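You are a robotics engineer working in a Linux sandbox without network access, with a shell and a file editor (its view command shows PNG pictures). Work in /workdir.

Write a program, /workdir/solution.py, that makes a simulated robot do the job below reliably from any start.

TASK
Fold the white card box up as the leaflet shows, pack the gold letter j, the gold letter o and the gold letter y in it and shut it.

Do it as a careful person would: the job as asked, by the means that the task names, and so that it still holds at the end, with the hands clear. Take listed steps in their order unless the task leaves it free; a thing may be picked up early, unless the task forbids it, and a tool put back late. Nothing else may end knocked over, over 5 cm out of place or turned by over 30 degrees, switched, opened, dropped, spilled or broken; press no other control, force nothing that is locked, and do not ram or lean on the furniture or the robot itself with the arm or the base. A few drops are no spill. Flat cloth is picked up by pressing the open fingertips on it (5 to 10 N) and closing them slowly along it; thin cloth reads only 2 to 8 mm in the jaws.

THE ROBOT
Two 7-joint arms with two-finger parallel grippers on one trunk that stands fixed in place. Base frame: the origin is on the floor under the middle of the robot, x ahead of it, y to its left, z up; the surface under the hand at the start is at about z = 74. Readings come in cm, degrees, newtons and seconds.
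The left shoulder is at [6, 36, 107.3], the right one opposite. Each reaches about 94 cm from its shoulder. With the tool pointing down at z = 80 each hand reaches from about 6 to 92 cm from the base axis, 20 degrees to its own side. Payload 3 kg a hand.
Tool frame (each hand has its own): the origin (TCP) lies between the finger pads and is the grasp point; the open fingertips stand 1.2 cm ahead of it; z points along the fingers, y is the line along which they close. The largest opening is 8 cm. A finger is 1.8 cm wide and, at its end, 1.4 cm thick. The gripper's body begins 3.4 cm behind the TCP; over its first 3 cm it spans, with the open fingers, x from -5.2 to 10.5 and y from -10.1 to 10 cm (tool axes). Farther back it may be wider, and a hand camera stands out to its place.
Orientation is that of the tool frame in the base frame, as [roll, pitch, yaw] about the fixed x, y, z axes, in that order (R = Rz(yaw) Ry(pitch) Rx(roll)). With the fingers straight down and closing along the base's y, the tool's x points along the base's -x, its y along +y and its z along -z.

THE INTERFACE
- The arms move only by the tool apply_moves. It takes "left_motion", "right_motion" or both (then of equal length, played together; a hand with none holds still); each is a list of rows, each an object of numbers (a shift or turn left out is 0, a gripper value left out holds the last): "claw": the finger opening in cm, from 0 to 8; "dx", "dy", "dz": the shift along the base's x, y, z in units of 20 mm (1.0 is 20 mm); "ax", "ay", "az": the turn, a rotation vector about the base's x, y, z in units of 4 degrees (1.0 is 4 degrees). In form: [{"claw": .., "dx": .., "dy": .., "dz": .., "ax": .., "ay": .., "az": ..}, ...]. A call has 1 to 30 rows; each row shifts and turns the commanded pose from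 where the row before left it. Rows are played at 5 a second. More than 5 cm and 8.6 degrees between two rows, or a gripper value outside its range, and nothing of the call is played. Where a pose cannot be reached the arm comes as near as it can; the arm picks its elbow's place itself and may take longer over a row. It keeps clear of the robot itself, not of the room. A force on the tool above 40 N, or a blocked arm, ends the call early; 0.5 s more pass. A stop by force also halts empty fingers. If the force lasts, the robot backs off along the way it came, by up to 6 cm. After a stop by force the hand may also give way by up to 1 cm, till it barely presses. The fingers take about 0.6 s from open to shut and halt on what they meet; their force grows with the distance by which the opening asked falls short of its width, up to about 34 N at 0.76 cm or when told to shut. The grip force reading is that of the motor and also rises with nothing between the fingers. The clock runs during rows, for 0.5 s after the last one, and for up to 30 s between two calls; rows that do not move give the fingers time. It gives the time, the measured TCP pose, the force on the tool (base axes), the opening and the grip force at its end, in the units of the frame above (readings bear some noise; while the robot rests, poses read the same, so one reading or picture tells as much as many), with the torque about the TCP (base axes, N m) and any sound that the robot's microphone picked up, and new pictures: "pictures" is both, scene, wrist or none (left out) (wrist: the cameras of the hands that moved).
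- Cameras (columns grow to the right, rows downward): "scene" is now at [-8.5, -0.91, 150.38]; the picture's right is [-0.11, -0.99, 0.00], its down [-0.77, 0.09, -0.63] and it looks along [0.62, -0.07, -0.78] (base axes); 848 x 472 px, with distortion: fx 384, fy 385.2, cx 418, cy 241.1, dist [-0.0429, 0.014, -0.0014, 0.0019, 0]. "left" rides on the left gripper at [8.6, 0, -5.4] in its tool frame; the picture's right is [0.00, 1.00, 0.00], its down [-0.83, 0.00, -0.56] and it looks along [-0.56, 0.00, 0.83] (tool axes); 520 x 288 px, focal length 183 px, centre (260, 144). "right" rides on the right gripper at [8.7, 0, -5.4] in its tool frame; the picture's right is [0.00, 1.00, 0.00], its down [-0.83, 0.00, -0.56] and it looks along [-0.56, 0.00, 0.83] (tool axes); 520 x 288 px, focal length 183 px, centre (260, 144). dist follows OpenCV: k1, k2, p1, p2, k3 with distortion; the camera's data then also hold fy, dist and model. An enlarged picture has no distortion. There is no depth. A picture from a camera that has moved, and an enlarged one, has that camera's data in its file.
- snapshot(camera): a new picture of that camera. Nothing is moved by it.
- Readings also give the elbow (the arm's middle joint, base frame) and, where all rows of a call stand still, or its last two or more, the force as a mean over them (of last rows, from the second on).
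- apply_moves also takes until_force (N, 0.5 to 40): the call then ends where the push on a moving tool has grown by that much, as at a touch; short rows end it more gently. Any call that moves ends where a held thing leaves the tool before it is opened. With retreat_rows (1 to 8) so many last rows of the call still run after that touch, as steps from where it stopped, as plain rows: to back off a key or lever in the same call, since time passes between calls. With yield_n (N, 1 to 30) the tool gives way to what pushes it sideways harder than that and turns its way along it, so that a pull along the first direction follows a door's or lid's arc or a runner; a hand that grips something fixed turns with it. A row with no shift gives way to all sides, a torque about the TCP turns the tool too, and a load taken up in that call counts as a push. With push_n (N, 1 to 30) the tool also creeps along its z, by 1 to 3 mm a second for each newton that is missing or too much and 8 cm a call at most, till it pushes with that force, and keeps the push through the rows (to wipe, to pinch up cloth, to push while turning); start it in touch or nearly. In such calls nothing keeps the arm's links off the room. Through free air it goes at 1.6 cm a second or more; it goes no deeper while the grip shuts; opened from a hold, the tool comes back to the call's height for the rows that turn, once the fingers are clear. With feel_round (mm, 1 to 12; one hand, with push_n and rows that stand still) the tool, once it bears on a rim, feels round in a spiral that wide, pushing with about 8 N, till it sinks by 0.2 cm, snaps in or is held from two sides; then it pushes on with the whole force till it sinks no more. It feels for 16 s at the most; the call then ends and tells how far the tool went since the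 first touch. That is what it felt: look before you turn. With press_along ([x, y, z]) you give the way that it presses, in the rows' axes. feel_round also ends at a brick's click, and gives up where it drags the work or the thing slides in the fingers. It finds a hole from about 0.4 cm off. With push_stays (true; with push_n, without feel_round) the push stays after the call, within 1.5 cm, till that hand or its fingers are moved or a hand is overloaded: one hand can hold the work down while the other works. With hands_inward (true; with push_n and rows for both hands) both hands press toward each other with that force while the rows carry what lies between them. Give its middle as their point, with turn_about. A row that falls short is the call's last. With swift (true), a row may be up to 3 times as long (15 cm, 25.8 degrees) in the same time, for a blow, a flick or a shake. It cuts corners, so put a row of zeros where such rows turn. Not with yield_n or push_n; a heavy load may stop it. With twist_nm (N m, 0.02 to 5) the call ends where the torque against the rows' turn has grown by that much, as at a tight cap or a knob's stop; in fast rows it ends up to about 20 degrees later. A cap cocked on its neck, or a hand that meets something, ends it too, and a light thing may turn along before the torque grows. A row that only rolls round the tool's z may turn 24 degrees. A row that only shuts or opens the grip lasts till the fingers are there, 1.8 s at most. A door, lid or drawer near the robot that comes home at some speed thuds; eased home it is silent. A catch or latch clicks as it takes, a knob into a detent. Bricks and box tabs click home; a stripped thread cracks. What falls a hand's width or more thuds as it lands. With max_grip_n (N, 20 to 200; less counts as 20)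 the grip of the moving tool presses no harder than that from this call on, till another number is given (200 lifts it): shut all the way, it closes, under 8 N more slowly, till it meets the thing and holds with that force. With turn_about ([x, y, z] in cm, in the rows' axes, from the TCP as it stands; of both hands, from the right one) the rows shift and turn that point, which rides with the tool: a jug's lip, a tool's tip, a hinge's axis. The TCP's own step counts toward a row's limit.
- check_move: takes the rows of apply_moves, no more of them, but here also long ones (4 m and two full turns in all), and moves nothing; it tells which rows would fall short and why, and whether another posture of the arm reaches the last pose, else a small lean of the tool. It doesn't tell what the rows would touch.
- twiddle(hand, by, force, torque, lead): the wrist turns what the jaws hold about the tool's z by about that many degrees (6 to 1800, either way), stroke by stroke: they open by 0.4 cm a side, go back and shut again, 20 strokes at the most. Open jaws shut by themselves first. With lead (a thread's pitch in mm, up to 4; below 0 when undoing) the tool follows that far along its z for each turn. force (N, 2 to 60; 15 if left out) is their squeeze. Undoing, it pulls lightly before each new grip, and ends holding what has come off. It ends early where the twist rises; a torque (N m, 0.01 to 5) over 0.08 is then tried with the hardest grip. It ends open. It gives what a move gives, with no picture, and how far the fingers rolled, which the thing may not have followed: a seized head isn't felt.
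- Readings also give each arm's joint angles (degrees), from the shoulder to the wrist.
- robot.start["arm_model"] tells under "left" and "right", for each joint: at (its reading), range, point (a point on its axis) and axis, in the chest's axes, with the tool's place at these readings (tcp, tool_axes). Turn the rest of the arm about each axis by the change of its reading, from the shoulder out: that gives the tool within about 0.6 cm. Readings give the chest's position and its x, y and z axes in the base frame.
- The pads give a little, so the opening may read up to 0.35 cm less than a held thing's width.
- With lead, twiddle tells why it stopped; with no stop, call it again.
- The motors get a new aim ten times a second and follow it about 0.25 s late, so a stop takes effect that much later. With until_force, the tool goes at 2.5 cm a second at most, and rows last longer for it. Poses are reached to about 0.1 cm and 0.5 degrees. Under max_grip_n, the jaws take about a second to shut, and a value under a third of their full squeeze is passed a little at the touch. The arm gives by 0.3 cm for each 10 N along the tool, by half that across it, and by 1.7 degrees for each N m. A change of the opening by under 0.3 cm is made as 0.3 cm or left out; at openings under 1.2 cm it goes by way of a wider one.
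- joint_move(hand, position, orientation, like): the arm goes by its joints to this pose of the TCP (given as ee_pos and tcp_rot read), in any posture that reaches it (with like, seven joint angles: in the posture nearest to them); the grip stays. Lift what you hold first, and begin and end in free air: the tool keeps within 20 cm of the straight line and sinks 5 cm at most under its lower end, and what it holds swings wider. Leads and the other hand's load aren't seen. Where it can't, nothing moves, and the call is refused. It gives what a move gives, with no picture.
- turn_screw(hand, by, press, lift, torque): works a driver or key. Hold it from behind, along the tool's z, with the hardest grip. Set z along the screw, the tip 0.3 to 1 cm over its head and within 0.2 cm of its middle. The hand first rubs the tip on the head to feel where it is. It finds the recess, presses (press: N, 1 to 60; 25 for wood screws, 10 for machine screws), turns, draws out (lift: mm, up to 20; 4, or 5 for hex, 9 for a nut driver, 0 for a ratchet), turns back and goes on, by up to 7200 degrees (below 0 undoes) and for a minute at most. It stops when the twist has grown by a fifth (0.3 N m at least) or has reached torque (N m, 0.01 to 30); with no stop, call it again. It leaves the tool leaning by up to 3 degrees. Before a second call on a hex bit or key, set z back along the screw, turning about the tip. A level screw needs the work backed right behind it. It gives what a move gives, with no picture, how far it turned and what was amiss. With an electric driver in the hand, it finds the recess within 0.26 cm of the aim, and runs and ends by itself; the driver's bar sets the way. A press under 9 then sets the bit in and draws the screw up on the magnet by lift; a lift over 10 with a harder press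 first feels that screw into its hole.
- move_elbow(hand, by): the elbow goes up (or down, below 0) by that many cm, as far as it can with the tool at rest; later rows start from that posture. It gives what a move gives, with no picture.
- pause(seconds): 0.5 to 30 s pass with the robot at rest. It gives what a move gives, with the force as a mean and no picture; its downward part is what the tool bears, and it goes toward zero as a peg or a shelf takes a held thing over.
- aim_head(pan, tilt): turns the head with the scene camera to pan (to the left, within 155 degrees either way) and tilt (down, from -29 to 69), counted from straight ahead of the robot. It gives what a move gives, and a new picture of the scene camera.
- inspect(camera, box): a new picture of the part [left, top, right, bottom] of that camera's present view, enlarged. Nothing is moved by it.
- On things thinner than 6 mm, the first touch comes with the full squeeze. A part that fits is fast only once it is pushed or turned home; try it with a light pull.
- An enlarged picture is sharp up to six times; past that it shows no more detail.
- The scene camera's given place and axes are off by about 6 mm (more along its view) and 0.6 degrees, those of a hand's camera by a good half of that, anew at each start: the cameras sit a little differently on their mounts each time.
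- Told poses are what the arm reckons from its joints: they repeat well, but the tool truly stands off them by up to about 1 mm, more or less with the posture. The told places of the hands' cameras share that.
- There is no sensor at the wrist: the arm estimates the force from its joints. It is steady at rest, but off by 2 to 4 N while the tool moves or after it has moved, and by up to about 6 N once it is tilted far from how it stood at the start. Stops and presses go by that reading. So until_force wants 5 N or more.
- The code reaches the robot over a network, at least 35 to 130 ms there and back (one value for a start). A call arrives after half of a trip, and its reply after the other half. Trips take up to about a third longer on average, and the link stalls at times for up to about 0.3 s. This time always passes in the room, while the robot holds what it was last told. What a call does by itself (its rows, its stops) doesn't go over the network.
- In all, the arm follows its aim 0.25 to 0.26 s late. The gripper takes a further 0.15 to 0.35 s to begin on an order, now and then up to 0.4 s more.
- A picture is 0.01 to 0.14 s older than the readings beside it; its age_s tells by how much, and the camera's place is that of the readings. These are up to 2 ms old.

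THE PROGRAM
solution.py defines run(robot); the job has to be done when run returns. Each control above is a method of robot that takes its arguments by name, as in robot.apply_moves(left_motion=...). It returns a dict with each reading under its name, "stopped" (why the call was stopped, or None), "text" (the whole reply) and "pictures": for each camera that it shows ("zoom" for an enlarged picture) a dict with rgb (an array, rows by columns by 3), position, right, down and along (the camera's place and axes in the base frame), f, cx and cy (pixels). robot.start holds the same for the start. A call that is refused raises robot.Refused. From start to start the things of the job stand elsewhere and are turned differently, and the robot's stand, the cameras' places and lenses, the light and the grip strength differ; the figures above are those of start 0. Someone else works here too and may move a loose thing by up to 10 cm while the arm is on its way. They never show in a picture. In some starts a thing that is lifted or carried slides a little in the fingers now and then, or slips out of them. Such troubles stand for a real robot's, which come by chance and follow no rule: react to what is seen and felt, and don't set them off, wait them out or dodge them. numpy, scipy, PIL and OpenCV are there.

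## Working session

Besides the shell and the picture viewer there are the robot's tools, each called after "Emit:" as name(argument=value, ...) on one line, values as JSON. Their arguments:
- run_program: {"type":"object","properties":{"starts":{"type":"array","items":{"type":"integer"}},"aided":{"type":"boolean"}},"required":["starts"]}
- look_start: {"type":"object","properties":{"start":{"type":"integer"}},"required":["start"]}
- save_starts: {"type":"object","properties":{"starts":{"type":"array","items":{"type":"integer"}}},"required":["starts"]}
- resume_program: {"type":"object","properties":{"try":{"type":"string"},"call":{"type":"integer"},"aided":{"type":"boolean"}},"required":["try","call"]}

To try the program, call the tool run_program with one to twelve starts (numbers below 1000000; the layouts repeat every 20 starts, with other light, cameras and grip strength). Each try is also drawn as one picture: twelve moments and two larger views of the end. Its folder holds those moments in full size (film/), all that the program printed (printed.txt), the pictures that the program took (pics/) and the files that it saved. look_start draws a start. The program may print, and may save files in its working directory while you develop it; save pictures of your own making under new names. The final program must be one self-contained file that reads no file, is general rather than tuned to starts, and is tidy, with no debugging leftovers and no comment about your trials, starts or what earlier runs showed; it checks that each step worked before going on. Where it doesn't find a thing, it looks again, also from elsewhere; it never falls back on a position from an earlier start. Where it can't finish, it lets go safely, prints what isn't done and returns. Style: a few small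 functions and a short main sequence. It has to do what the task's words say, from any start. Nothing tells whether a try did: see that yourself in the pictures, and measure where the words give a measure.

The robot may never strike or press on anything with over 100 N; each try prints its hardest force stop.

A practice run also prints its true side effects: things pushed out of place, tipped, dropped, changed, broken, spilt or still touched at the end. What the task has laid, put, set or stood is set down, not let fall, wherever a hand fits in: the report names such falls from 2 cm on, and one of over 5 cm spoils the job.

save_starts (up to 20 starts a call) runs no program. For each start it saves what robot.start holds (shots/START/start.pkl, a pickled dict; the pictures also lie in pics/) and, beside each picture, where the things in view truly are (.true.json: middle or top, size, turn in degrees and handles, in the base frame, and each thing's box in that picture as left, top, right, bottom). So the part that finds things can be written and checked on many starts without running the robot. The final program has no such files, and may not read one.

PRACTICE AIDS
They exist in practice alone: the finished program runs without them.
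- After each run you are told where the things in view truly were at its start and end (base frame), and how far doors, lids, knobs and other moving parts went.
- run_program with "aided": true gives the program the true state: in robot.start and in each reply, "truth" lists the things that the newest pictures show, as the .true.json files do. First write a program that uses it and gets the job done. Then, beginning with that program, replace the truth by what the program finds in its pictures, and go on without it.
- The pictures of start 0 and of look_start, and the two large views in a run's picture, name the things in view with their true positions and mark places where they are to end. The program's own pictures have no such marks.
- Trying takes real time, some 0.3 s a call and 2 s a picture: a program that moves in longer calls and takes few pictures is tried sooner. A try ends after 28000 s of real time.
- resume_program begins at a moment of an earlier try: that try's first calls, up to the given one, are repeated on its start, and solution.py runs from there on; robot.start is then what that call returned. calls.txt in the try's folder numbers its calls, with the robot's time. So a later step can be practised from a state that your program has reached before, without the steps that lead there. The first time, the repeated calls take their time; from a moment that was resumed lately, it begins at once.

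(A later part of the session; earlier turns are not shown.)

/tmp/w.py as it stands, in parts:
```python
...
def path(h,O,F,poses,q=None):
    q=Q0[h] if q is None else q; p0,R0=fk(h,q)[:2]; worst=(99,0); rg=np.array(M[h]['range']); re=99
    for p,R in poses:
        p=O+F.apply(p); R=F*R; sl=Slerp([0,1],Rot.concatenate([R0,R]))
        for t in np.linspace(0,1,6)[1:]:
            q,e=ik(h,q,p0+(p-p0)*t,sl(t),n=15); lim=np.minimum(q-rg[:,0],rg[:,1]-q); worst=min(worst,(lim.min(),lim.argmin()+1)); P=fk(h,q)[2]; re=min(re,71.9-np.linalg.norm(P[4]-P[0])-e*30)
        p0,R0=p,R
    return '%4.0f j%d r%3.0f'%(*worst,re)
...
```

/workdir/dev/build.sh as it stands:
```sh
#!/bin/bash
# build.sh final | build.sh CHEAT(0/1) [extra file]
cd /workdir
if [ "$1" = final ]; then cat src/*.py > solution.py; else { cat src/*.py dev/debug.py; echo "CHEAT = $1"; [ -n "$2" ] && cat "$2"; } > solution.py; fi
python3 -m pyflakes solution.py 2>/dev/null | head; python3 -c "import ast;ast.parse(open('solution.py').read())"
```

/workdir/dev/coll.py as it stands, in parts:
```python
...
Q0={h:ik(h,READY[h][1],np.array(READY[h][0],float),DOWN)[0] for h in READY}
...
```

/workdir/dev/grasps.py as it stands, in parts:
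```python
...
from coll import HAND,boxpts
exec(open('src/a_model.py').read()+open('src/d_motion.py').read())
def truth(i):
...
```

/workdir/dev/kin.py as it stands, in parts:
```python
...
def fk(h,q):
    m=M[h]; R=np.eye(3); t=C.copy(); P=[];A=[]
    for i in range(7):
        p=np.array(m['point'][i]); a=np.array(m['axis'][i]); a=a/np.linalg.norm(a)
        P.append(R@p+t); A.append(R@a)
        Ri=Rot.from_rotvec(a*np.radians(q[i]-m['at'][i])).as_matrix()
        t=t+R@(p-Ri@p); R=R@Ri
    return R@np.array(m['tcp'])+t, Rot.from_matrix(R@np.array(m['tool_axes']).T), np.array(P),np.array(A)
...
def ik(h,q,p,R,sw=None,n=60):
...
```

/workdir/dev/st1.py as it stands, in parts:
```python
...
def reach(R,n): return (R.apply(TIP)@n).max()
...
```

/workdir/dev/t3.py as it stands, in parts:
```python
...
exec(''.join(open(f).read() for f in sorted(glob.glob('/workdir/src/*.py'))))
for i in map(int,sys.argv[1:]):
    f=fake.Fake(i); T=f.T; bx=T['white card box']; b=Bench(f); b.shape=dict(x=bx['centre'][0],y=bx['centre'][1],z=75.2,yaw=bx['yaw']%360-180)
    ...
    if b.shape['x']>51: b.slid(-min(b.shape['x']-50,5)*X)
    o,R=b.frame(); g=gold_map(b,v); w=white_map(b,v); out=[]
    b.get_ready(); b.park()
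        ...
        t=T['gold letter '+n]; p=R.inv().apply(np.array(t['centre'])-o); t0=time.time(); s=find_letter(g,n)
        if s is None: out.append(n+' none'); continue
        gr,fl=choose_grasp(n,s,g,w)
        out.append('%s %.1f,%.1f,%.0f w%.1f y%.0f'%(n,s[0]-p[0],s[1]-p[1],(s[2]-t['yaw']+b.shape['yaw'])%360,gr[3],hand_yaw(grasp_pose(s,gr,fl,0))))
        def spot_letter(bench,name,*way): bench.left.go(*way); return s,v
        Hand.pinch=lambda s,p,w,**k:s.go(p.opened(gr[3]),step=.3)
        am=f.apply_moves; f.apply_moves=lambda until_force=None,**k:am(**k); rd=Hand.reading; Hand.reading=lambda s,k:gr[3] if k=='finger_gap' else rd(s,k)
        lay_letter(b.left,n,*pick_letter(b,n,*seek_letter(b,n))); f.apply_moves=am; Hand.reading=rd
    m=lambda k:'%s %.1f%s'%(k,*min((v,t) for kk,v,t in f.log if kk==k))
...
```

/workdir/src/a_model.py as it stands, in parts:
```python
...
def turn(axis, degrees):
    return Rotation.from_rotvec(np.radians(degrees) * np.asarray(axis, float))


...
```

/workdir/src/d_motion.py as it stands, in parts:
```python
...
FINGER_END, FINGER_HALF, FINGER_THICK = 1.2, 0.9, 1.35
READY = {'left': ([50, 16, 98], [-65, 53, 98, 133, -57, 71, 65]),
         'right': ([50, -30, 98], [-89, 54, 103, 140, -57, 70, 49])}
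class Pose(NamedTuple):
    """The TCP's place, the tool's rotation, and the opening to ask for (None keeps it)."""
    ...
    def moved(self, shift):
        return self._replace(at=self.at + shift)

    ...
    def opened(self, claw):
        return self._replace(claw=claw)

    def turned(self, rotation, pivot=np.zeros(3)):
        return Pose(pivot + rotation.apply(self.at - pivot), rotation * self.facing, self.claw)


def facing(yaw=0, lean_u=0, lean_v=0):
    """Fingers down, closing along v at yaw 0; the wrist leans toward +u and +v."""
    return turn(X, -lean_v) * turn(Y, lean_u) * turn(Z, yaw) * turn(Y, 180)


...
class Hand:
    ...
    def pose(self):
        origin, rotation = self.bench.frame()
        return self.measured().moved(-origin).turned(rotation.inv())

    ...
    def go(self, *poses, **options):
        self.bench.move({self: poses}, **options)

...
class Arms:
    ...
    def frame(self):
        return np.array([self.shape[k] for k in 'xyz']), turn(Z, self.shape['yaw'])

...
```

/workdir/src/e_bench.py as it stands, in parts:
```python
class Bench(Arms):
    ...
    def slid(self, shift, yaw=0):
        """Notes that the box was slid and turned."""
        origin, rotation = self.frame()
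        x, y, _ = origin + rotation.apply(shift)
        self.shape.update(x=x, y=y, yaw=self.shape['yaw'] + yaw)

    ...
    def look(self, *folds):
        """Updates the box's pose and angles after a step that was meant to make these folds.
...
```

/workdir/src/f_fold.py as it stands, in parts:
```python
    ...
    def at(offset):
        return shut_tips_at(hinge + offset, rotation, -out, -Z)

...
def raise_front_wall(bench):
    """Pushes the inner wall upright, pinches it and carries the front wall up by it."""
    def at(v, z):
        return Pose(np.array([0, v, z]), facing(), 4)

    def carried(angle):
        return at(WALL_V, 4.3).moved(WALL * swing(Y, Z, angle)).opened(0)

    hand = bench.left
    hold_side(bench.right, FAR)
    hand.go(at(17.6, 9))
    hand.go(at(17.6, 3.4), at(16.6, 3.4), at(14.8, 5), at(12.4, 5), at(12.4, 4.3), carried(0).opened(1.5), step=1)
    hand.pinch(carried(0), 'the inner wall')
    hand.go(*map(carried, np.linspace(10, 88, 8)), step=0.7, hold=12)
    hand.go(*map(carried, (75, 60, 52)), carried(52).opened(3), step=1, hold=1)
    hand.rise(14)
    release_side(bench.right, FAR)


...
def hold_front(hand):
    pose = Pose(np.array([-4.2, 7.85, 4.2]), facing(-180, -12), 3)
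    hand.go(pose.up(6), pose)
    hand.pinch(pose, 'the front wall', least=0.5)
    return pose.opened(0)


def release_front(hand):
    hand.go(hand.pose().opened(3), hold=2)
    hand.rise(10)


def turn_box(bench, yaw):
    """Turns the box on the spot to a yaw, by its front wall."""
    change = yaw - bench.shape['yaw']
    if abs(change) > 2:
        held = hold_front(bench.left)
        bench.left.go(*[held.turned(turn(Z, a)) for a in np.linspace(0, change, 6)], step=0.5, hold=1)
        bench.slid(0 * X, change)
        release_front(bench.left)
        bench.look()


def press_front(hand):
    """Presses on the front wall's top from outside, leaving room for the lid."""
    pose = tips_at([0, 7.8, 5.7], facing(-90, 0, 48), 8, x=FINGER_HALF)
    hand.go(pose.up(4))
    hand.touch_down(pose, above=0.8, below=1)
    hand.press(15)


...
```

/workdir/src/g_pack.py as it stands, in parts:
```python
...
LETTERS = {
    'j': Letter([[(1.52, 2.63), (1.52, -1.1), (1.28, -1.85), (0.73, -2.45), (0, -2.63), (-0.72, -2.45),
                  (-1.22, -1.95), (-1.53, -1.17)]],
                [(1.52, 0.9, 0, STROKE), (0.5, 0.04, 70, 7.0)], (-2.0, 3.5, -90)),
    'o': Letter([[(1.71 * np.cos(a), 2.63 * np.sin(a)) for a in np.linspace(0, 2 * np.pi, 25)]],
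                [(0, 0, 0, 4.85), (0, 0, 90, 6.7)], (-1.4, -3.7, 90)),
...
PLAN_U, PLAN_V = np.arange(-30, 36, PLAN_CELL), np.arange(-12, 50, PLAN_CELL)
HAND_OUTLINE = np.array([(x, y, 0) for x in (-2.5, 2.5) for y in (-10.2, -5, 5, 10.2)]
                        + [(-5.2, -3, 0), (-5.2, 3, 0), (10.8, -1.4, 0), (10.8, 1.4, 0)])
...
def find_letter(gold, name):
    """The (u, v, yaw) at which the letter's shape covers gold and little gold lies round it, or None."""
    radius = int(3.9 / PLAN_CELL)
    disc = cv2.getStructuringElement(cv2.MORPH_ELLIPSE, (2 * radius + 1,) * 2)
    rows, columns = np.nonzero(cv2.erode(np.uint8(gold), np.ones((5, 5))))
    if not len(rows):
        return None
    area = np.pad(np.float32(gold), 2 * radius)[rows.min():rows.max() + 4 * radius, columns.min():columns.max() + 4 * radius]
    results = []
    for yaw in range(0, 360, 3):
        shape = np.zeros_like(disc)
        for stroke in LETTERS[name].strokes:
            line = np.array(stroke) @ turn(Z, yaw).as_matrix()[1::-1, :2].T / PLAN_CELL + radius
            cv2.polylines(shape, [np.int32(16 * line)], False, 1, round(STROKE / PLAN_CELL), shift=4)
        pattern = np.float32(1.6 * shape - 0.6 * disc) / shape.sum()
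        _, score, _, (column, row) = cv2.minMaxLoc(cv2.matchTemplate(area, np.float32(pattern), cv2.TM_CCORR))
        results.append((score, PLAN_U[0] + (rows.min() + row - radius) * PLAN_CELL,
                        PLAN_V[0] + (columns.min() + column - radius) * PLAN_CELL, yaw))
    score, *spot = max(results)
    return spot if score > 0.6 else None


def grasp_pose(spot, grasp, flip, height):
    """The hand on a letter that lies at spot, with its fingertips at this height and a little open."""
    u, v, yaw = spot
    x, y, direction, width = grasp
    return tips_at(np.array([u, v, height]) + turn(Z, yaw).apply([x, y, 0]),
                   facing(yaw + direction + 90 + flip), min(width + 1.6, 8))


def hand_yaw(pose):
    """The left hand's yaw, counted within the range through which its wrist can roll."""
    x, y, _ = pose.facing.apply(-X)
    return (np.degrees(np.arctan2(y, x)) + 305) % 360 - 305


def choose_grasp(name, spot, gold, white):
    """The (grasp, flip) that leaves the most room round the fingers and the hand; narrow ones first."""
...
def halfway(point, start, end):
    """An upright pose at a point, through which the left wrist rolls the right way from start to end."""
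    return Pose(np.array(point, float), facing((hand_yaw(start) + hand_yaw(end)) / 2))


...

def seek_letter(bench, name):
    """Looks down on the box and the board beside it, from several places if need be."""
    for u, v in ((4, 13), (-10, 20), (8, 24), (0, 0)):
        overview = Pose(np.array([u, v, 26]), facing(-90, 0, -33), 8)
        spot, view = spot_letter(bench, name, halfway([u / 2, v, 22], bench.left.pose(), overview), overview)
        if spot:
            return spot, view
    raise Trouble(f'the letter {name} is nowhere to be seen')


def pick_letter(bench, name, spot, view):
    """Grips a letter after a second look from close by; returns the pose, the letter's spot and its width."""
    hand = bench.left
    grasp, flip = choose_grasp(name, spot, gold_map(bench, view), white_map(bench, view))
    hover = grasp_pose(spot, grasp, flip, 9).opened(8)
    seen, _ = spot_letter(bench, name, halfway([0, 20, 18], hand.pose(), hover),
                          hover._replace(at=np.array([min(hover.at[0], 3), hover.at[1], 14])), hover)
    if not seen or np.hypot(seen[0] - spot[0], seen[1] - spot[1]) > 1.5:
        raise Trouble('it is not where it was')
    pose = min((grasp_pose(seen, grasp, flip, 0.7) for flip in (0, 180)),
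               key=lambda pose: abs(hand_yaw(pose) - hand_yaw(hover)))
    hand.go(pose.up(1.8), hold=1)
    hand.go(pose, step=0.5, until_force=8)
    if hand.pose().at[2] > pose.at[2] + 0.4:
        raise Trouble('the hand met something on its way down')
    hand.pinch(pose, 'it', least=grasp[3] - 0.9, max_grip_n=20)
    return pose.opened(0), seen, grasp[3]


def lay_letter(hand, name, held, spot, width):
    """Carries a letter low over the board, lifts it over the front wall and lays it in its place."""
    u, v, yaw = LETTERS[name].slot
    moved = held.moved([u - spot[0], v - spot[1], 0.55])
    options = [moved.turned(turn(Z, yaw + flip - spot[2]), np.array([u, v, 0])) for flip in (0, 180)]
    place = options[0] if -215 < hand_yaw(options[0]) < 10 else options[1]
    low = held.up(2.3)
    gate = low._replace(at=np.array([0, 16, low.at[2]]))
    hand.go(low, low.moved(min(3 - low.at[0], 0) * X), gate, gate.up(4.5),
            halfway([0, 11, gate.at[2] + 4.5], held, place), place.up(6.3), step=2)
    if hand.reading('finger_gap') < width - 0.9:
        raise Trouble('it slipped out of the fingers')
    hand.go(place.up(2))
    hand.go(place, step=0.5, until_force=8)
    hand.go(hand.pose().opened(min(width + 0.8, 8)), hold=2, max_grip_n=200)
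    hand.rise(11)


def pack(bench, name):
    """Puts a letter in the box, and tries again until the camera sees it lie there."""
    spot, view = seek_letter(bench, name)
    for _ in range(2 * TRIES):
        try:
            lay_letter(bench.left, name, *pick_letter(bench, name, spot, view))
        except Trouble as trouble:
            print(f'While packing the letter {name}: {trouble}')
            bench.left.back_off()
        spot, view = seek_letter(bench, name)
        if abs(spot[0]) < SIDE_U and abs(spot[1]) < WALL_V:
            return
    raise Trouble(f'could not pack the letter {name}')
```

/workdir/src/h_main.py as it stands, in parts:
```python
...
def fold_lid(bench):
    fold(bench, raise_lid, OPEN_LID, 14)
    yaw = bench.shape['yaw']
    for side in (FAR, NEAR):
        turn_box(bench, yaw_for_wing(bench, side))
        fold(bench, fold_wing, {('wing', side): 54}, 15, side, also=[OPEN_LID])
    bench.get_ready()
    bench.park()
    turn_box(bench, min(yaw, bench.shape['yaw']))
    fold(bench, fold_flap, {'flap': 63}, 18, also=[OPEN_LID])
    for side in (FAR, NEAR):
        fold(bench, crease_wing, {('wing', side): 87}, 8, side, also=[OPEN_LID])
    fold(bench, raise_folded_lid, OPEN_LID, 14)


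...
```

```bash
cd /workdir; sed -i "s/^for i in map/Bench.views=lambda s:[]\nfor i in map/" dev/t3.py; python3 dev/t3.py $(seq 0 19)
```

```text
0 | j 0.1,0.1,356 w7.0 y-107 | o 0.0,-0.2,346 w6.7 y-108 | y -0.0,-0.4,358 w1.4 y-57 | arms 12.0runah | leaf 0.6runl | reach 7.4runl | joint 15.6runl2
1 | j none | o -0.2,-0.1,350 w6.7 y-108 | y none | arms 12.0runah | leaf 10.1runl | reach 10.9runl | joint 17.7runl2
2 | j none | o 0.3,-0.0,4 w6.7 y-72 | y none | arms 12.0runah | leaf 14.0runl | reach 6.8runl | joint 17.6runl2
3 | j -0.2,-0.5,357 w7.0 y-11 | o -0.2,-0.3,199 w4.8 y-78 | y none | arms 13.5runhh | leaf 5.2runl | reach -2.0runl | joint -66.4runl4
4 | j none | o 0.0,-0.0,350 w6.7 y-96 | y none | arms 12.0runah | leaf 12.8runl | reach 14.4runl | joint 18.3runl2
5 | j -0.1,-0.5,8 w1.4 y-90 | o -0.4,-0.5,355 w6.7 y-99 | y none | arms 12.0runah | leaf 4.4runl | reach 8.1runl | joint 13.3runl2
6 | j -0.4,-0.3,0 w7.0 y-119 | o -0.8,-0.5,175 w6.7 y-120 | y none | arms 12.0runah | leaf 2.0runl | reach 13.7runl | joint 13.0runl2
7 | j -0.1,-0.2,7 w1.4 y-240 | o -0.3,-0.3,354 w4.8 y-147 | y none | arms 11.0runhh | leaf 3.5runl | reach 11.1runl | joint -5.0runl2
8 | j none | o 0.3,-0.0,343 w6.7 y-111 | y none | arms 12.0runah | leaf 9.9runl | reach 8.2runl | joint 17.0runl2
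9 | j none | o 0.2,-0.0,350 w6.7 y-96 | y none | arms 12.0runah | leaf 8.9runl | reach 10.8runl | joint 16.4runl2
10 | j none | o none | y 0.5,-0.1,4 w7.0 y-60 | arms 17.8runhh | leaf 8.8runl | reach -3.0runl | joint -89.7runl4
11 | j 0.3,-0.4,6 w1.4 y-42 | o 0.1,-0.4,180 w6.7 y-123 | y none | arms 12.0runah | leaf 6.9runl | reach 11.6runl | joint 12.8runl2
12 | j none | o none | y none | arms 24.1runhh | leaf 17.7runl | reach 24.9runl | joint 16.2runr2
13 | j -15.6,-1.5,234 w7.0 y-23 | o -0.0,0.1,9 w4.8 y-108 | y none | arms 11.0runhh | leaf 9.9runl | reach 0.6runl | joint 15.3runl2
14 | j 0.1,0.1,7 w1.4 y-81 | o 0.3,-0.2,3 w4.8 y-84 | y -0.1,-0.4,0 w7.0 y-21 | arms 11.0runhh | leaf 3.9runl | reach 12.6runl | joint 18.2runl2
15 | j none | o 0.2,0.0,0 w6.7 y-135 | y none | arms 12.0runah | leaf 10.2runl | reach 15.7runl | joint 17.1runl2
16 | j none | o none | y 0.1,0.3,1 w7.0 y-36 | arms 14.0runhh | leaf 9.3runl | reach 2.1runl | joint 10.5runl2
17 | j -0.3,-0.1,3 w7.0 y-56 | o 0.1,0.2,3 w4.8 y-147 | y none | arms 11.0runhh | leaf 1.8runl | reach 4.4runl | joint 16.9runl2
18 | j -0.7,-0.9,5 w1.4 y-90 | o -0.4,-0.5,175 w4.8 y-18 | y none | arms 11.0runhh | leaf 2.2runl | reach 8.1runl | joint 13.1runl2
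19 | j none | o -0.0,-0.0,197 w4.8 y-51 | y 0.2,-0.3,359 w1.4 y-57 | arms 11.0runhh | leaf 9.6runl | reach 10.5runl | joint 16.3runl2
0.6435103416442871/workdir/dev/t3.py:9: RuntimeWarning: All-NaN slice encountered
  v=View('left',f.S['pictures']['left']); b.white=np.nanmedian(v.plan(b.shape,np.arange(-6,7),np.arange(4,18),0),axis=(1,2))
```

```bash
cd /workdir; python3 - <<'E'
def sub(f,a,b):
    s=open(f).read(); assert s.count(a)==1,(f,a,s.count(a)); open(f,'w').write(s.replace(a,b))
F='src/f_fold.py'
s=open(F).read(); i=s.index("def turn_box"); j=s.index("def press_front")
s=s[:i]+'''def move_box(bench, yaw, shift=np.zeros(3)):
    """Takes the box by its front wall, turns it to a yaw and slides it over the board."""
    change = yaw - bench.shape['yaw']
    if abs(change) > 2 or np.linalg.norm(shift) > 1:
        held = hold_front(bench.left)
        bench.left.go(*[held.turned(turn(Z, share * change)).moved(share * shift) for share in np.linspace(0, 1, 6)],
                      step=0.5, hold=1)
        bench.slid(shift, change)
        release_front(bench.left)
        bench.look()


def into_reach(bench):
    """The shift that brings all of the box's inside within the left hand's reach."""
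    origin, rotation = bench.frame()
    way = rotation.inv().apply(LEFT_SHOULDER - origin) * [1, 1, 0]
    return way * max(1 - 75 / np.linalg.norm(way), 0)


'''+s[j:]
open(F,'w').write(s)
sub('src/h_main.py',"turn_box(bench, yaw_for","move_box(bench, yaw_for")
sub('src/h_main.py',"turn_box(bench, min(yaw, bench.shape['yaw']))","move_box(bench, min(yaw, bench.shape['yaw']), into_reach(bench))")
sub('src/d_motion.py',"READY = {","LEFT_SHOULDER = np.array([6, 36, 107.3])\nREADY = {")
G='src/g_pack.py'
sub(G,"np.float32(1.6 * shape - 0.6 * disc) / shape.sum()","(2.0 * shape - disc) / shape.sum()")
sub(G,'''def seek_letter(bench, name):
    """Looks down on the box and the board beside it, from several places if need be."""
    for u, v in ((4, 13), (-10, 20), (8, 24), (0, 0)):
        overview = Pose(np.array([u, v, 26]), facing(-90, 0, -33), 8)
        spot, view = spot_letter(bench, name, halfway([u / 2, v, 22], bench.left.pose(), overview), overview)
''','''def seek_letter(bench, name, lookouts):
    """Looks down from one place after another; returns the letter's spot and the view that shows it."""
    for u, v, height, lean in lookouts:
        overview = Pose(np.array([u, v, height]), facing(-90, 0, lean), 8)
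        spot, view = spot_letter(bench, name, halfway([u / 2, v, 20], bench.left.pose(), overview), overview)
''')
sub(G,"    spot, view = seek_letter(bench, name)\n    for _","    spot, view = seek_letter(bench, name, OVER_BOARD)\n    for _")
sub(G,"        spot, view = seek_letter(bench, name)\n","        spot, view = seek_letter(bench, name, OVER_BOX + OVER_BOARD)\n")
sub(G,"HAND_OUTLINE =","OVER_BOARD = [(2, 25, 26, -10), (-10, 30, 26, -10), (8, 18, 26, -20)]\nOVER_BOX = [(0, 4, 20, 0)]\nHAND_OUTLINE =")
s=open('dev/t3.py').read()
s=s.replace("seek_letter(b,n)))","seek_letter(b,n,OVER_BOARD))); seek_letter(b,n,OVER_BOX)").replace("    o,R=b.frame();","    b.slid(into_reach(b)); o,R=b.frame();")
s=s.replace("if s is None: out.append(n+' none'); continue","if s is None: out.append('none'); s=[p[0],p[1],t['yaw']-b.shape['yaw']]")
s=s.replace("gr,fl=choose_grasp(n,s,g,w)","w[:]=False; w[(abs(PLAN_U)<9)[:,None]&(PLAN_V<8.5)]=True; L=R.inv().apply(f.leaf[0]-o); w[(PLAN_U>L[0]-9.4)[:,None]&(PLAN_V<L[1]+21)]=True; white_map=lambda *a:w; gr,fl=choose_grasp(n,s,g,w)")
open('dev/t3.py','w').write(s)
E
python3 dev/t3.py $(seq 0 19) 2>/dev/null
```

```text
0 | j 0.1,0.1,356 w7.0 y-107 | o 0.0,-0.2,346 w4.8 y-18 | y -0.0,-0.4,358 w1.4 y-57 | arms 11.0runhh | leaf 0.6runl | reach 7.4runl | joint 14.7runl2
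1 | none | j 0.0,0.0,0 w1.4 y-12 | o -0.2,-0.1,350 w4.8 y-18 | none | y 0.0,0.0,0 w1.4 y-97 | arms 11.0runhh | leaf 7.8runl | reach 9.7runl | joint 18.7runl2
2 | none | j 0.0,0.0,0 w1.4 y-90 | o 0.3,-0.0,4 w4.8 y-162 | none | y 0.0,0.0,0 w1.4 y-129 | arms 11.0runhh | leaf 4.9runl | reach 5.5runl | joint 7.7runl2
3 | j -0.3,-0.4,357 w1.4 y-81 | none | o 0.0,0.0,0 w4.8 y-97 | none | y 0.0,0.0,0 w1.4 y-20 | arms 11.0runhh | leaf 5.3runl | reach -2.0runl | joint -78.0runl4
4 | none | j 0.0,0.0,0 w1.4 y-13 | none | o 0.0,0.0,0 w4.8 y-176 | none | y 0.0,0.0,0 w1.4 y-7 | arms 11.0runhh | leaf 6.3runl | reach 13.2runl | joint 7.2runl2
5 | j -0.1,-0.5,8 w1.4 y-90 | o -0.4,-0.5,355 w4.8 y-9 | none | y 0.0,0.0,0 w1.4 y-173 | arms 11.0runhh | leaf 4.4runl | reach 9.2runl | joint 12.2runl2
6 | j -0.4,-0.3,0 w1.4 y-9 | o -0.8,-0.5,175 w4.8 y-30 | none | y 0.0,0.0,0 w1.4 y-173 | arms 11.0runhh | leaf 4.2runl | reach 12.5runl | joint 11.5runl2
7 | j -0.1,-0.2,7 w1.4 y-60 | o -0.3,-0.3,354 w6.7 y-57 | none | y 0.0,0.0,0 w1.4 y-88 | arms 12.0runah | leaf 7.8runl | reach 11.2runl | joint 17.9runl2
8 | none | j 0.0,0.0,0 w1.4 y-76 | o 0.3,-0.0,343 w4.8 y-21 | none | y 0.0,0.0,0 w1.4 y-85 | arms 11.0runhh | leaf 3.4runl | reach 5.9runl | joint 13.3runl2
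9 | none | j 0.0,0.0,0 w7.0 y-43 | o 0.2,-0.0,350 w4.8 y-6 | none | y 0.0,0.0,0 w1.4 y-167 | arms 11.0runhh | leaf 5.5runl | reach 11.4runl | joint 10.4runl2
10 | none | j 0.0,0.0,0 w7.0 y-136 | none | o 0.0,0.0,0 w4.8 y-115 | y 0.5,-0.1,4 w7.0 y-60 | arms 11.0runhh | leaf 2.5runl | reach -0.5runl | joint -73.3runl4
11 | j 0.3,-0.4,6 w1.4 y-42 | o 0.1,-0.4,180 w4.8 y-33 | none | y 0.0,0.0,0 w1.4 y-50 | arms 11.0runhh | leaf 6.9runl | reach 12.6runl | joint 14.9runl2
12 | none | j 0.0,0.0,0 w7.0 y-90 | none | o 0.0,0.0,0 w6.7 y-25 | none | y 0.0,0.0,0 w1.4 y-48 | arms 12.0runah | leaf 3.0runl | reach 9.2runl | joint 16.2runr2
13 | none | j 0.0,0.0,0 w7.0 y-77 | o -0.0,0.2,15 w4.8 y-102 | none | y 0.0,0.0,0 w1.4 y-116 | arms 11.0runhh | leaf 2.6runl | reach 0.3runl | joint 9.1runl2
14 | j 0.1,0.1,7 w1.4 y-81 | o 0.3,-0.2,3 w4.8 y-84 | none | y 0.0,0.0,0 w1.4 y-93 | arms 11.0runhh | leaf 5.8runl | reach 11.8runl | joint 16.3runl2
15 | none | j 0.0,0.0,0 w1.4 y-51 | none | o 0.0,0.0,0 w4.8 y-45 | none | y 0.0,0.0,0 w1.4 y-37 | arms 11.0runhh | leaf 5.2runl | reach 14.4runl | joint 15.0runl2
16 | none | j 0.0,0.0,0 w7.0 y-60 | none | o 0.0,0.0,0 w4.8 y-135 | y -0.0,0.3,1 w1.4 y-144 | arms 11.0runhh | leaf 5.7runl | reach 1.8runl | joint 7.9runl2
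17 | j -0.3,-0.1,3 w7.0 y-56 | o 0.1,0.2,3 w4.8 y-147 | none | y 0.0,0.0,0 w1.4 y-155 | arms 11.0runhh | leaf 1.8runl | reach 4.4runl | joint 8.9runl2
18 | j -0.7,-0.9,5 w1.4 y-90 | o -0.4,-0.5,175 w4.8 y-18 | none | y 0.0,0.0,0 w7.0 y-73 | arms 11.0runhh | leaf 2.2runl | reach 7.8runl | joint 13.4runl2
19 | none | j 0.0,0.0,0 w1.4 y-158 | o -0.0,-0.0,197 w4.8 y-51 | y 0.2,-0.3,359 w1.4 y-57 | arms 11.0runhh | leaf 3.4runl | reach 11.4runl | joint 9.4runl2
0.6495261192321777
```

```bash
cd /workdir/dev; cat > /tmp/r.py <<'E'
import sys; sys.path.insert(0,'/workdir/dev')
from coll import *
for z in (77,80,86,95):
  for lean in (0,4,8):
    out=[]
    for d in (76,78,79,80,81,82,83):
        w=np.array([76,-27,0])/80.65; p=np.array([6,36,z])+w*d; R=Rot.from_rotvec(np.cross(Z,-w)*np.radians(lean))*ori(-90)
        q=ik('left',Q0['left'],np.array([65,15,90.]),ori(-90))[0]; q,e=ik('left',q,p,R); P=fk('left',q)[2]
        out.append('%d:%.1f/q%.0f'%(d,71.9-np.linalg.norm(P[4]-P[0])-(e*30 if e>.01 else 0),q[3]))
    print(z,lean,*out)
E
python3 /tmp/r.py
```

```text
77 0 76:3.2/q61 78:1.5/q50 79:0.6/q42 80:-0.0/q26 81:-2.6/q40 82:3.0/q71 83:14.2/q-55
77 4 76:4.3/q67 78:2.6/q58 79:1.7/q52 80:0.9/q45 81:0.1/q34 82:-0.5/q17 83:0.6/q64
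77 8 76:5.3/q71 78:3.6/q63 79:2.7/q59 80:1.9/q54 81:1.1/q47 82:0.3/q38 83:0.1/q13
80 0 76:3.5/q63 78:1.8/q52 79:0.9/q45 80:0.1/q34 81:-1.7/q21 82:-2.3/q35 83:0.0/q60
80 4 76:4.6/q68 78:2.9/q60 79:2.0/q54 80:1.2/q48 81:0.4/q39 82:-1.0/q23 83:11.2/q-47
80 8 76:5.7/q73 78:4.0/q65 79:3.1/q61 80:2.3/q56 81:1.4/q50 82:0.6/q42 83:-0.0/q26
86 0 76:3.8/q64 78:2.0/q54 79:1.2/q48 80:0.4/q39 81:-0.2/q19 82:14.8/q-52 83:18.1/q-64
86 4 76:5.0/q70 78:3.3/q62 79:2.4/q57 80:1.5/q51 81:0.7/q43 82:-0.0/q25 83:-0.8/q38
86 8 76:6.2/q75 78:4.4/q67 79:3.5/q63 80:2.7/q58 81:1.8/q53 82:1.0/q46 83:0.2/q35
95 0 76:3.4/q62 78:1.6/q52 79:0.8/q44 80:0.0/q30 81:-1.7/q25 82:14.2/q-55 83:-2.9/q19
95 4 76:4.7/q69 78:2.9/q60 79:2.0/q54 80:1.2/q48 81:0.4/q39 82:-0.9/q32 83:5.0/q-28
95 8 76:5.9/q74 78:4.2/q66 79:3.3/q62 80:2.4/q57 81:1.6/q51 82:0.7/q43 83:-0.0/q28
```

```bash
cd /workdir; python3 - <<'E'
def sub(f,a,b):
    s=open(f).read(); assert s.count(a)==1,(f,a,s.count(a)); open(f,'w').write(s.replace(a,b))
F='src/f_fold.py'
sub(F,'''def into_reach(bench):
    """The shift that brings all of the box's inside within the left hand's reach."""
    origin, rotation = bench.frame()
    way = rotation.inv().apply(LEFT_SHOULDER - origin) * [1, 1, 0]
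    return way * max(1 - 75 / np.linalg.norm(way), 0)
''','''def toward_shoulder(bench, point, reach):
    """The level shift that brings a point within this reach of the left shoulder."""
    origin, rotation = bench.frame()
    way = (rotation.inv().apply(LEFT_SHOULDER - origin) - point) * [1, 1, 0]
    return way * max(1 - reach / np.linalg.norm(way), 0)
''')
sub('src/h_main.py',"into_reach(bench)","toward_shoulder(bench, np.zeros(3), 75)")
G='src/g_pack.py'
sub(G,"def spot_letter(",'''def leaning(bench, pose):
    """The pose, with the wrist leaning toward the left shoulder where the arm cannot reach it upright."""
    return pose.turned(turn(np.cross(Z, toward_shoulder(bench, pose.at, 78.3)), 3.3), pose.at)


def spot_letter(''')
sub(G,"hover.at[1], 14])), hover)","hover.at[1], 14])), leaning(bench, hover))")
sub(G,'''    pose = min((grasp_pose(seen, grasp, flip, 0.7) for flip in (0, 180)),
               key=lambda pose: abs(hand_yaw(pose) - hand_yaw(hover)))
''','''    upright = min((grasp_pose(seen, grasp, flip, 0.7) for flip in (0, 180)),
                  key=lambda pose: abs(hand_yaw(pose) - hand_yaw(hover)))
    pose = leaning(bench, upright)
''')
sub(G,"return pose.opened(0), seen","return upright.opened(0), seen")
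sub(G,"def lay_letter(hand, name, held, spot, width):","def lay_letter(bench, name, held, spot, width):")
sub(G,"    u, v, yaw = LETTERS[name].slot\n","    hand = bench.left\n    u, v, yaw = LETTERS[name].slot\n")
sub(G,"hand.go(low, low.moved(","hand.go(leaning(bench, low), low.moved(")
sub(G,"lay_letter(bench.left, name","lay_letter(bench, name")
s=open('dev/t3.py').read().replace("lay_letter(b.left,","lay_letter(b,").replace("into_reach(b)","toward_shoulder(b,0*X,75)"); open('dev/t3.py','w').write(s)
E
python3 dev/t3.py 0 3 10 13 16 2>/dev/null; python3 dev/fake2.py 10 3 12; dev/build.sh 0
```

```text
0 | j 0.1,0.1,356 w7.0 y-107 | o 0.0,-0.2,346 w4.8 y-18 | y -0.0,-0.4,358 w1.4 y-57 | arms 11.0runhh | leaf 0.6runl | reach 7.4runl | joint 14.7runl2
3 | j -0.3,-0.4,357 w1.4 y-81 | none | o 0.0,0.0,0 w4.8 y-97 | none | y 0.0,0.0,0 w1.4 y-20 | arms 11.0runhh | leaf 5.3runl | reach 0.4runl | joint 8.5runl2
10 | none | j 0.0,0.0,0 w7.0 y-136 | none | o 0.0,0.0,0 w4.8 y-115 | y 0.5,-0.1,4 w7.0 y-60 | arms 11.0runhh | leaf 3.0runl | reach 0.9runl | joint 7.9runl2
13 | none | j 0.0,0.0,0 w7.0 y-77 | o -0.0,0.2,15 w4.8 y-102 | none | y 0.0,0.0,0 w1.4 y-116 | arms 11.0runhh | leaf 3.0runl | reach 1.3runl | joint 9.9runl2
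16 | none | j 0.0,0.0,0 w7.0 y-60 | none | o 0.0,0.0,0 w4.8 y-135 | y -0.0,0.3,1 w1.4 y-144 | arms 11.0runhh | leaf 5.7runl | reach 1.8runl | joint 7.9runl2
0.6431348323822021
10 (68,-20) arms 0.2@lock_front_wallhh 1.1@parkha 1.4@parkhh | leaf 0.9@pull_closerr | reach 1.0@fold_earl | joint -1.4@raise_folded_lidl2 -1.4@shut_lidl2 1.9@parkl2
3 (63,-24) arms 0.2@lock_front_wallhh 1.4@parkhh | leaf 0.9@pull_closerr | reach 1.7@fold_wingr | joint 0.8@fold_wingr2
12 (43,-17) arms 0.2@lock_front_wallhh 1.4@parkhh | leaf 0.5@lift_sider | reach 14.8@fold_earl | joint -1.0@fold_wingr2
```

Emit:
run_program(starts=[20,12,10], aided=true)

```text
start 20: the program ran to its end; ended at 399 s after 177 calls; force stops 1, the hardest at 40 N; side effects: none; picture: runs/063_start20/film.png
truly, at the start (base frame, cm): white card box middle [56.5, -11.9, 75.3], turned 177.0 degrees; gold letter j middle [72.7, 12.4, 76.0], turned -86.0 degrees; white card box inside top [56.5, -12.1, 75.5], turned 177.0 degrees; gold letter o middle [58.1, 14.6, 76.0], turned -97.0 degrees; gold letter y middle [49.2, 15.1, 76.0], turned -148.0 degrees; red t-shirt middle [76.0, 37.5, 77.6], its own corners (two of the hem, then the upper outer ends) [[75.6, 45.4, 74.5], [76.4, 38.2, 74.5], [66.2, 32.6, 74.5], [83.7, 43.0, 74.5]], the middle of its top edge [73.7, 29.1, 74.9], 20% lying open; shirt basket middle [75.1, 37.8, 78.0], turned -180.0 degrees; white card box inner wall middle [57.3, 4.8, 75.3], turned to -0.0 degrees (shut 90.0, open 0.0); white card box wall top middle [57.2, 1.9, 75.3], turned to -0.0 degrees (shut 90.0, open 0.0); white card box back wall middle [56.0, -22.7, 75.3], turned to -0.0 degrees (shut 90.0, open 0.0); white card box right back ear middle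 [44.7, -22.1, 75.3], turned to 0.0 degrees (shut 90.0, open 0.0); white card box lid middle [55.5, -33.0, 75.3], turned to 0.0 degrees (shut 90.0, open 0.0); white card box right lid wing middle [45.3, -32.9, 75.3], turned to 0.0 degrees (shut 90.0, open 0.0); white card box front wall middle [57.0, -1.1, 75.3], turned to -0.0 degrees (shut 90.0, open 0.0); white card box right side middle [45.2, -11.4, 75.3], turned to -0.0 degrees (shut 90.0, open 0.0); white card box left back ear middle [67.3, -23.2, 75.3], turned to 0.0 degrees (shut 90.0, open 0.0)
truly, at the end (base frame, cm): white card box middle [52.1, -12.5, 75.3], turned 180.0 degrees; gold letter j middle [72.7, 12.4, 76.0], turned -86.0 degrees; white card box inside top [52.1, -12.6, 75.5], turned 180.0 degrees; gold letter o middle [58.1, 14.5, 76.0], turned -97.0 degrees; gold letter y middle [53.4, 12.0, 76.0], turned -147.0 degrees; white card box left front ear middle [58.0, -4.5, 78.2], turned to 87.0 degrees (shut 90.0, open 0.0); white card box right front ear middle [46.1, -4.5, 78.3], turned to 87.4 degrees (shut 90.0, open 0.0); white card box wall top middle [52.1, 1.3, 75.4], turned to -0.4 degrees (shut 90.0, open 0.0); white card box inner wall middle [52.2, 4.3, 75.4], turned to 0.4 degrees (shut 90.0, open 0.0); white card box front wall middle [52.1, -1.6, 75.4], turned to 0.0 degrees (shut 90.0, open 0.0); white card box left side middle [60.9, -12.5, 78.0], turned to 86.1 degrees (shut 90.0, open 0.0); white card box right side middle [43.1, -12.4, 78.0], turned to 83.5 degrees (shut 90.0, open 0.0); white card box lid middle [52.0, -33.6, 75.4], turned to -0.1 degrees (shut 90.0, open 0.0); white card box lid flap middle [51.9, -43.4, 75.4], turned to 0.0 degrees (shut 90.0, open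 0.0); white card box right lid wing middle [41.7, -33.9, 75.4], turned to 0.1 degrees (shut 90.0, open 0.0); white card box left lid wing middle [62.2, -34.0, 75.4], turned to 0.3 degrees (shut 90.0, open 0.0)
truly, parts that move: white card box inner wall turns from 90 (shut) to 0 (open) degrees: -0 at the start, -0 to 0.5 on the way, 0.4 at the end; white card box wall top turns from 90 (shut) to 0 (open) degrees: -0 at the start, -0.5 to -0 on the way, -0.4 at the end; white card box back wall turns from 90 (shut) to 0 (open) degrees: -0 at the start, -0.2 to 0.2 on the way, 0.1 at the end; white card box right back ear turns from 90 (shut) to 0 (open) degrees: 0 at the start, -13.2 to 151.2 on the way, 87.7 at the end; white card box lid turns from 90 (shut) to 0 (open) degrees: 0 at the start, -0.1 to 0.1 on the way, -0.1 at the end; white card box right lid wing turns from 90 (shut) to 0 (open) degrees: 0 at the start, 0 to 0.1 on the way, 0.1 at the end; white card box front wall turns from 90 (shut) to 0 (open) degrees: -0 at the start, -0 to 0.2 on the way, 0 at the end; white card box right side turns from 90 (shut) to 0 (open) degrees: -0 at the start, -2.1 to 142.4 on the way, 83.5 at the end
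12 t34 survey z75.14 a238  mv 0.2,-0.9,0 err -0.08 -0.02 0.3  search -0.0,0.9,-0 search -0.1,0.9,-0
18 t51 look a246  mv 0.1,-0.1,1 err -0.14 0.02 -0.4 
32 t78 lift_side a255 sF=18 mv 0.0,-0.1,-1 err -0.11 0.05 0.4 
46 t107 lift_side a242 sF=27 mv 0.1,-0.1,1 err -0.10 0.09 -0.4 sF:22/27
61 t138 lift_side a265 sN=27 mv 0.1,0.0,0 err -0.10 0.01 -0.3 
72 t170 stand_side a235 sN=84 mv 0.5,-0.1,1 err -0.05 0.01 -0.1 
83 t201 stand_side a210 sF=86 mv -0.1,-0.0,-1 err 0.10 0.07 0.1 eFf:1/-8 eFb:1/-8 rF16@stand_side:570
95 t230 fold_ear a258 eNf=88 mv 0.2,-0.3,-0 err -0.06 0.01 0.1 eFb:-0/-8
107 t258 fold_ear a291 eNb=88 mv 0.1,-0.1,-0 err -0.04 0.06 -0.1 
119 t287 fold_ear a314 eFf=87 mv 0.0,-0.2,1 err -0.04 0.06 -0.2 
131 t315 fold_ear a325 eFb=88 mv -0.1,-0.1,0 err -0.06 0.03 -0.4 
146 t343 lift_inner_wall a339 front=0 rim=-0 inner=0 mv 0.1,0.1,0 err -0.03 0.03 -0.1 
While trying to lift inner wall: stopped in row 1 (left hand): the force on the tool passed its limit at 40 N (the readings are from after the stop); the commanded pose is now the measured one
158 t365 lift_inner_wall a337 front=0 rim=-0 inner=0 mv 0.2,-0.1,0 err -0.11 0.07 0.3  peel:525 stopped in row 1 (left hand): the force on the tool passed its
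173 t394 lift_inner_wall a330 front=0 rim=-0 inner=0 mv 0.1,-0.2,1 err -0.09 0.10 -0.2  lF17@peel:525
Not finished: could not lift inner wall

start 12: the program ran to its end; ended at 119 s after 58 calls; force stops 0; side effects: none; picture: runs/063_start12/film.png
truly, at the start (base frame, cm): white card box middle [43.1, -17.3, 75.3], turned -180.0 degrees; gold letter j middle [62.0, 9.6, 76.0], turned -70.0 degrees; white card box inside top [43.1, -17.5, 75.5], turned -180.0 degrees; gold letter o middle [52.8, 8.9, 76.0], turned -25.0 degrees; gold letter y middle [32.3, 12.4, 76.0], turned 42.0 degrees; red t-shirt middle [66.0, 32.5, 77.6], its own corners (two of the hem, then the upper outer ends) [[65.6, 40.4, 74.5], [66.4, 33.2, 74.5], [56.2, 27.6, 74.5], [73.7, 38.0, 74.5]], the middle of its top edge [63.7, 24.1, 74.9], 20% lying open; shirt basket middle [65.1, 32.8, 78.0], turned -180.0 degrees; white card box back wall middle [43.1, -28.1, 75.3], turned to -0.0 degrees (shut 90.0, open 0.0); white card box left back ear middle [54.4, -28.1, 75.3], turned to 0.0 degrees (shut 90.0, open 0.0); white card box lid middle [43.1, -38.4, 75.3], turned to 0.0 degrees (shut 90.0, open 0.0); white card box left lid wing middle [53.4, -38.8, 75.3], turned to 0.0 degrees (shut 90.0, open 0.0); box leaflet middle [69.6, -20.0, 88.5], turned -90.0 degrees; packing board middle [53.9, -20.0, 74.6], turned -90.0 degrees; white card box left side middle [54.4, -17.3, 75.3], turned to -0.0 degrees (shut 90.0, open 0.0); white card box right back ear middle [31.8, -28.1, 75.3], turned to 0.0 degrees (shut 90.0, open 0.0); white card box right lid wing middle [32.9, -38.8, 75.3], turned to 0.0 degrees (shut 90.0, open 0.0)
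truly, at the end (base frame, cm): white card box middle [43.1, -17.3, 75.3], turned -180.0 degrees; gold letter j middle [62.0, 9.6, 76.0], turned -70.0 degrees; white card box inside top [43.1, -17.4, 75.5], turned -180.0 degrees; gold letter o middle [52.8, 8.9, 76.0], turned -25.0 degrees; gold letter y middle [32.3, 12.4, 76.0], turned 42.0 degrees; white card box wall top middle [43.0, -3.5, 75.4], turned to -0.0 degrees (shut 90.0, open 0.0); white card box inner wall middle [43.0, -0.5, 75.4], turned to -0.0 degrees (shut 90.0, open 0.0); white card box front wall middle [43.0, -6.4, 75.4], turned to 0.0 degrees (shut 90.0, open 0.0); white card box left front ear middle [54.3, -6.4, 75.4], turned to 0.0 degrees (shut 90.0, open 0.0); white card box right front ear middle [31.7, -6.6, 75.4], turned to 0.2 degrees (shut 90.0, open 0.0); white card box lid middle [43.3, -38.4, 75.3], turned to -0.0 degrees (shut 90.0, open 0.0); white card box lid flap middle [43.4, -48.2, 75.3], turned to -0.0 degrees (shut 90.0, open 0.0); white card box left lid wing middle [53.5, -38.7, 75.3], turned to -0.0 degrees (shut 90.0, open 0.0); white card box right lid wing middle [33.1, -38.8, 75.4], turned to 0.0 degrees (shut 90.0, open 0.0); white card box left side middle [54.4, -17.2, 75.4], turned to 0.0 degrees (shut 90.0, open 0.0); white card box right side middle [31.8, -17.4, 75.3], turned to -0.0 degrees (shut 90.0, open 0.0)
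truly, parts that move: white card box back wall turns from 90 (shut) to 0 (open) degrees: -0 at the start, -0 to -0 on the way, 0 at the end; white card box left back ear turns from 90 (shut) to 0 (open) degrees: 0 at the start, 0 to 0 on the way, 0 at the end; white card box lid turns from 90 (shut) to 0 (open) degrees: 0 at the start, 0 to 0 on the way, -0 at the end; white card box left lid wing turns from 90 (shut) to 0 (open) degrees: 0 at the start, 0 to 0 on the way, -0 at the end; white card box left side turns from 90 (shut) to 0 (open) degrees: -0 at the start, -0 to -0 on the way, 0 at the end; white card box right back ear turns from 90 (shut) to 0 (open) degrees: 0 at the start, 0 to 0.1 on the way, 0.1 at the end; white card box right lid wing turns from 90 (shut) to 0 (open) degrees: 0 at the start, 0 to 0 on the way, 0 at the end; white card box lid flap turns from 90 (shut) to 0 (open) degrees: 0 at the start, 0 to 0 on the way, -0 at the end
12 t32 survey z75.17 a219  mv 0.6,0.8,-0 err 0.03 -0.11 -0.1  search -0.5,-0.9,0 search -0.6,-0.8,0
26 t59 lift_side a215 sF=0 mv -0.0,0.1,0 err 0.05 -0.09 0.2 
40 t86 lift_side a208 sF=0 mv -0.1,0.1,-0 err 0.07 -0.06 0.3 
54 t114 lift_side a218 sF=0 mv -0.1,0.1,-0 err 0.08 -0.06 0.3 
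Not finished: could not lift side

start 10: the program ran to its end; ended at 497 s after 223 calls; force stops 1, the hardest at 55 N; side effects: none; picture: runs/063_start10/film.png
truly, at the start (base frame, cm): white card box middle [68.0, -19.8, 75.3], turned -174.0 degrees; gold letter j middle [82.9, 12.5, 76.0], turned -110.0 degrees; white card box inside top [68.0, -19.9, 75.5], turned -174.0 degrees; gold letter o middle [67.8, 4.3, 76.0], turned 161.0 degrees; gold letter y middle [51.9, 0.1, 76.0], turned -76.0 degrees; white card box right back ear middle [57.9, -31.7, 75.3], turned to 0.0 degrees (shut 90.0, open 0.0); white card box right side middle [56.7, -21.0, 75.3], turned to -0.0 degrees (shut 90.0, open 0.0); white card box back wall middle [69.1, -30.5, 75.3], turned to -0.0 degrees (shut 90.0, open 0.0); white card box right lid wing middle [60.1, -42.2, 75.3], turned to 0.0 degrees (shut 90.0, open 0.0); white card box right front ear middle [55.6, -10.3, 75.3], turned to -0.0 degrees (shut 90.0, open 0.0); white card box lid middle [70.2, -40.8, 75.3], turned to 0.0 degrees (shut 90.0, open 0.0); white card box front wall middle [66.8, -9.0, 75.3], turned to -0.0 degrees (shut 90.0, open 0.0); white card box wall top middle [66.5, -6.0, 75.3], turned to -0.0 degrees (shut 90.0, open 0.0); white card box inner wall middle [66.1, -3.1, 75.3], turned to -0.0 degrees (shut 90.0, open 0.0); white card box left back ear middle [80.3, -29.2, 75.3], turned to 0.0 degrees (shut 90.0, open 0.0); packing board middle [79.0, -21.3, 74.6], turned -84.0 degrees
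truly, at the end (base frame, cm): white card box middle [64.5, -21.9, 75.3], turned -169.0 degrees; gold letter j middle [83.0, 12.5, 76.0], turned -110.0 degrees; white card box inside top [64.5, -22.1, 75.5], turned -169.0 degrees; gold letter o middle [67.9, 4.3, 76.0], turned 161.0 degrees; gold letter y middle [51.9, 0.2, 76.0], turned -76.0 degrees; white card box wall top middle [63.0, -14.2, 80.7], turned to 77.4 degrees (shut 90.0, open 0.0); white card box front wall middle [63.0, -13.9, 78.0], turned to 89.6 degrees (shut 90.0, open 0.0); white card box inner wall middle [63.1, -14.6, 78.2], turned to 101.6 degrees (shut 90.0, open 0.0); white card box left side middle [73.0, -20.3, 78.0], turned to 89.1 degrees (shut 90.0, open 0.0); white card box right side middle [55.9, -23.5, 78.0], turned to 88.6 degrees (shut 90.0, open 0.0); white card box lid flap middle [70.2, -52.3, 75.4], turned to 0.4 degrees (shut 90.0, open 0.0); white card box lid middle [68.4, -42.7, 75.4], turned to -0.0 degrees (shut 90.0, open 0.0); white card box right lid wing middle [58.4, -44.9, 75.4], turned to 0.4 degrees (shut 90.0, open 0.0); white card box left lid wing middle [78.5, -41.1, 75.4], turned to 0.4 degrees (shut 90.0, open 0.0); white card box right back ear middle [60.3, -30.8, 78.1], turned to 86.9 degrees (shut 90.0, open 0.0); white card box left back ear middle [71.6, -28.8, 78.0], turned to 85.5 degrees (shut 90.0, open 0.0)
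truly, parts that move: white card box right back ear turns from 90 (shut) to 0 (open) degrees: 0 at the start, -14.7 to 150.8 on the way, 86.9 at the end; white card box right side turns from 90 (shut) to 0 (open) degrees: -0 at the start, -2 to 143.1 on the way, 88.6 at the end; white card box back wall turns from 90 (shut) to 0 (open) degrees: -0 at the start, -2.3 to 0.4 on the way, -2.3 at the end; white card box right lid wing turns from 90 (shut) to 0 (open) degrees: 0 at the start, 0 to 0.4 on the way, 0.4 at the end; white card box right front ear turns from 90 (shut) to 0 (open) degrees: -0 at the start, -14.5 to 151.3 on the way, 89.6 at the end; white card box lid turns from 90 (shut) to 0 (open) degrees: 0 at the start, -4.3 to 0.1 on the way, -0 at the end; white card box front wall turns from 90 (shut) to 0 (open) degrees: -0 at the start, -0.2 to 90.5 on the way, 89.6 at the end; white card box wall top turns from 90 (shut) to 0 (open) degrees: -0 at the start, -0.4 to 97.9 on the way, 77.4 at the end
side a232 sN=84 mv 0.5,-0.1,1 err 0.03 0.01 0.2  rF12@stand_side:570
69 t166 stand_side a214 sF=84 mv -0.1,-0.1,-0 err -0.02 0.01 -0.4  rF13@stand_side:570
81 t194 fold_ear a225 eNf=88 mv 0.0,-0.0,0 err -0.02 0.03 -0.5 
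93 t222 fold_ear a254 eNb=88 mv 0.0,-0.1,1 err -0.08 0.03 -0.2 
105 t250 fold_ear a262 eFf=86 mv 0.1,-0.0,0 err -0.07 0.07 -0.0 
117 t277 fold_ear a314 eFb=86 mv 0.1,-0.1,0 err -0.03 0.01 -0.4 
132 t307 lift_inner_wall a338 front=0 rim=26 inner=7 mv 0.0,-0.1,0 err -0.04 -0.01 0.1 
145 t338 raise_front_wall a380 front=44 rim=30 inner=4 mv 0.3,-0.0,-0 err -0.01 -0.09 0.3 
While trying to lock front wall: stopped in row 2 (left hand): the force on the tool passed its limit at 55 N (the readings are from after the stop); the commanded pose is now the measured one
161 t377 lock_front_wall a390 front=45 rim=43 inner=3 mv 0.7,-2.4,3 err -0.08 -0.06 0.2 rim:26/43 inner:28/3 lF38@lock_front_wall:644 lock_front_wall:645 stopped in row 2 (left hand): the force on the tool passed its search -0.7,-1.4,0
179 t414 lock_front_wall a316 front=90 rim=78 inner=101 mv 0.2,0.0,-0 err 0.04 -0.01 0.0 inner:111/101 lock_front_wall:645 stopped in row 10 (left hand): the held thing left the tool; t lock_front_wall:650 left   row 2 (row 2: the arm would meet the other arm; short by 1.8 cm and 0.0 degrees)
While trying to raise lid: the fingers missed the flap
193 t443 raise_lid a317 back=-2 lid=-0 mv -0.3,0.5,-0 err -0.06 -0.06 0.0 inner:111/101 pinch_flap:714 right  row 8 (row 8: the arm is stretched; short by 0.5 cm and 3.0 degrees) pinch_flap:715 right  row 3 (row 3: the arm is stretched; short by 0.8 cm and 2.0 degrees) pinch_flap:716 right  row 13 (row 13: the arm is stretched; short by 0.4 cm and 1.0 degrees) back_off:397 right  row 1 (row 1: the arm is stretched; short by 2.4 cm and 0.0 degrees)
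While trying to raise lid: the fingers missed the flap
206 t468 raise_lid a313 back=-2 lid=0 mv 0.1,0.3,-0 err -0.12 -0.05 0.2 inner:111/102 pinch_flap:714 right  row 9 (row 9: the arm is stretched; short by 1.0 cm and 7.0 degrees) back_off:397 right  row 1 (row 1: the arm is stretched; short by 1.7 cm and 0.0 degrees)
While trying to raise lid: the fingers missed the flap
219 t492 raise_lid a316 back=-2 lid=-0 mv 0.2,0.4,1 err -0.10 -0.07 -0.5 inner:112/102 pinch_flap:714 right  row 9 (row 9: the arm is stretched; short by 0.9 cm and 6.0 degrees) back_off:397 right  row 1 (row 1: the arm is stretched; short by 1.8 cm and 0.0 degrees)
Not finished: could not raise lid
```

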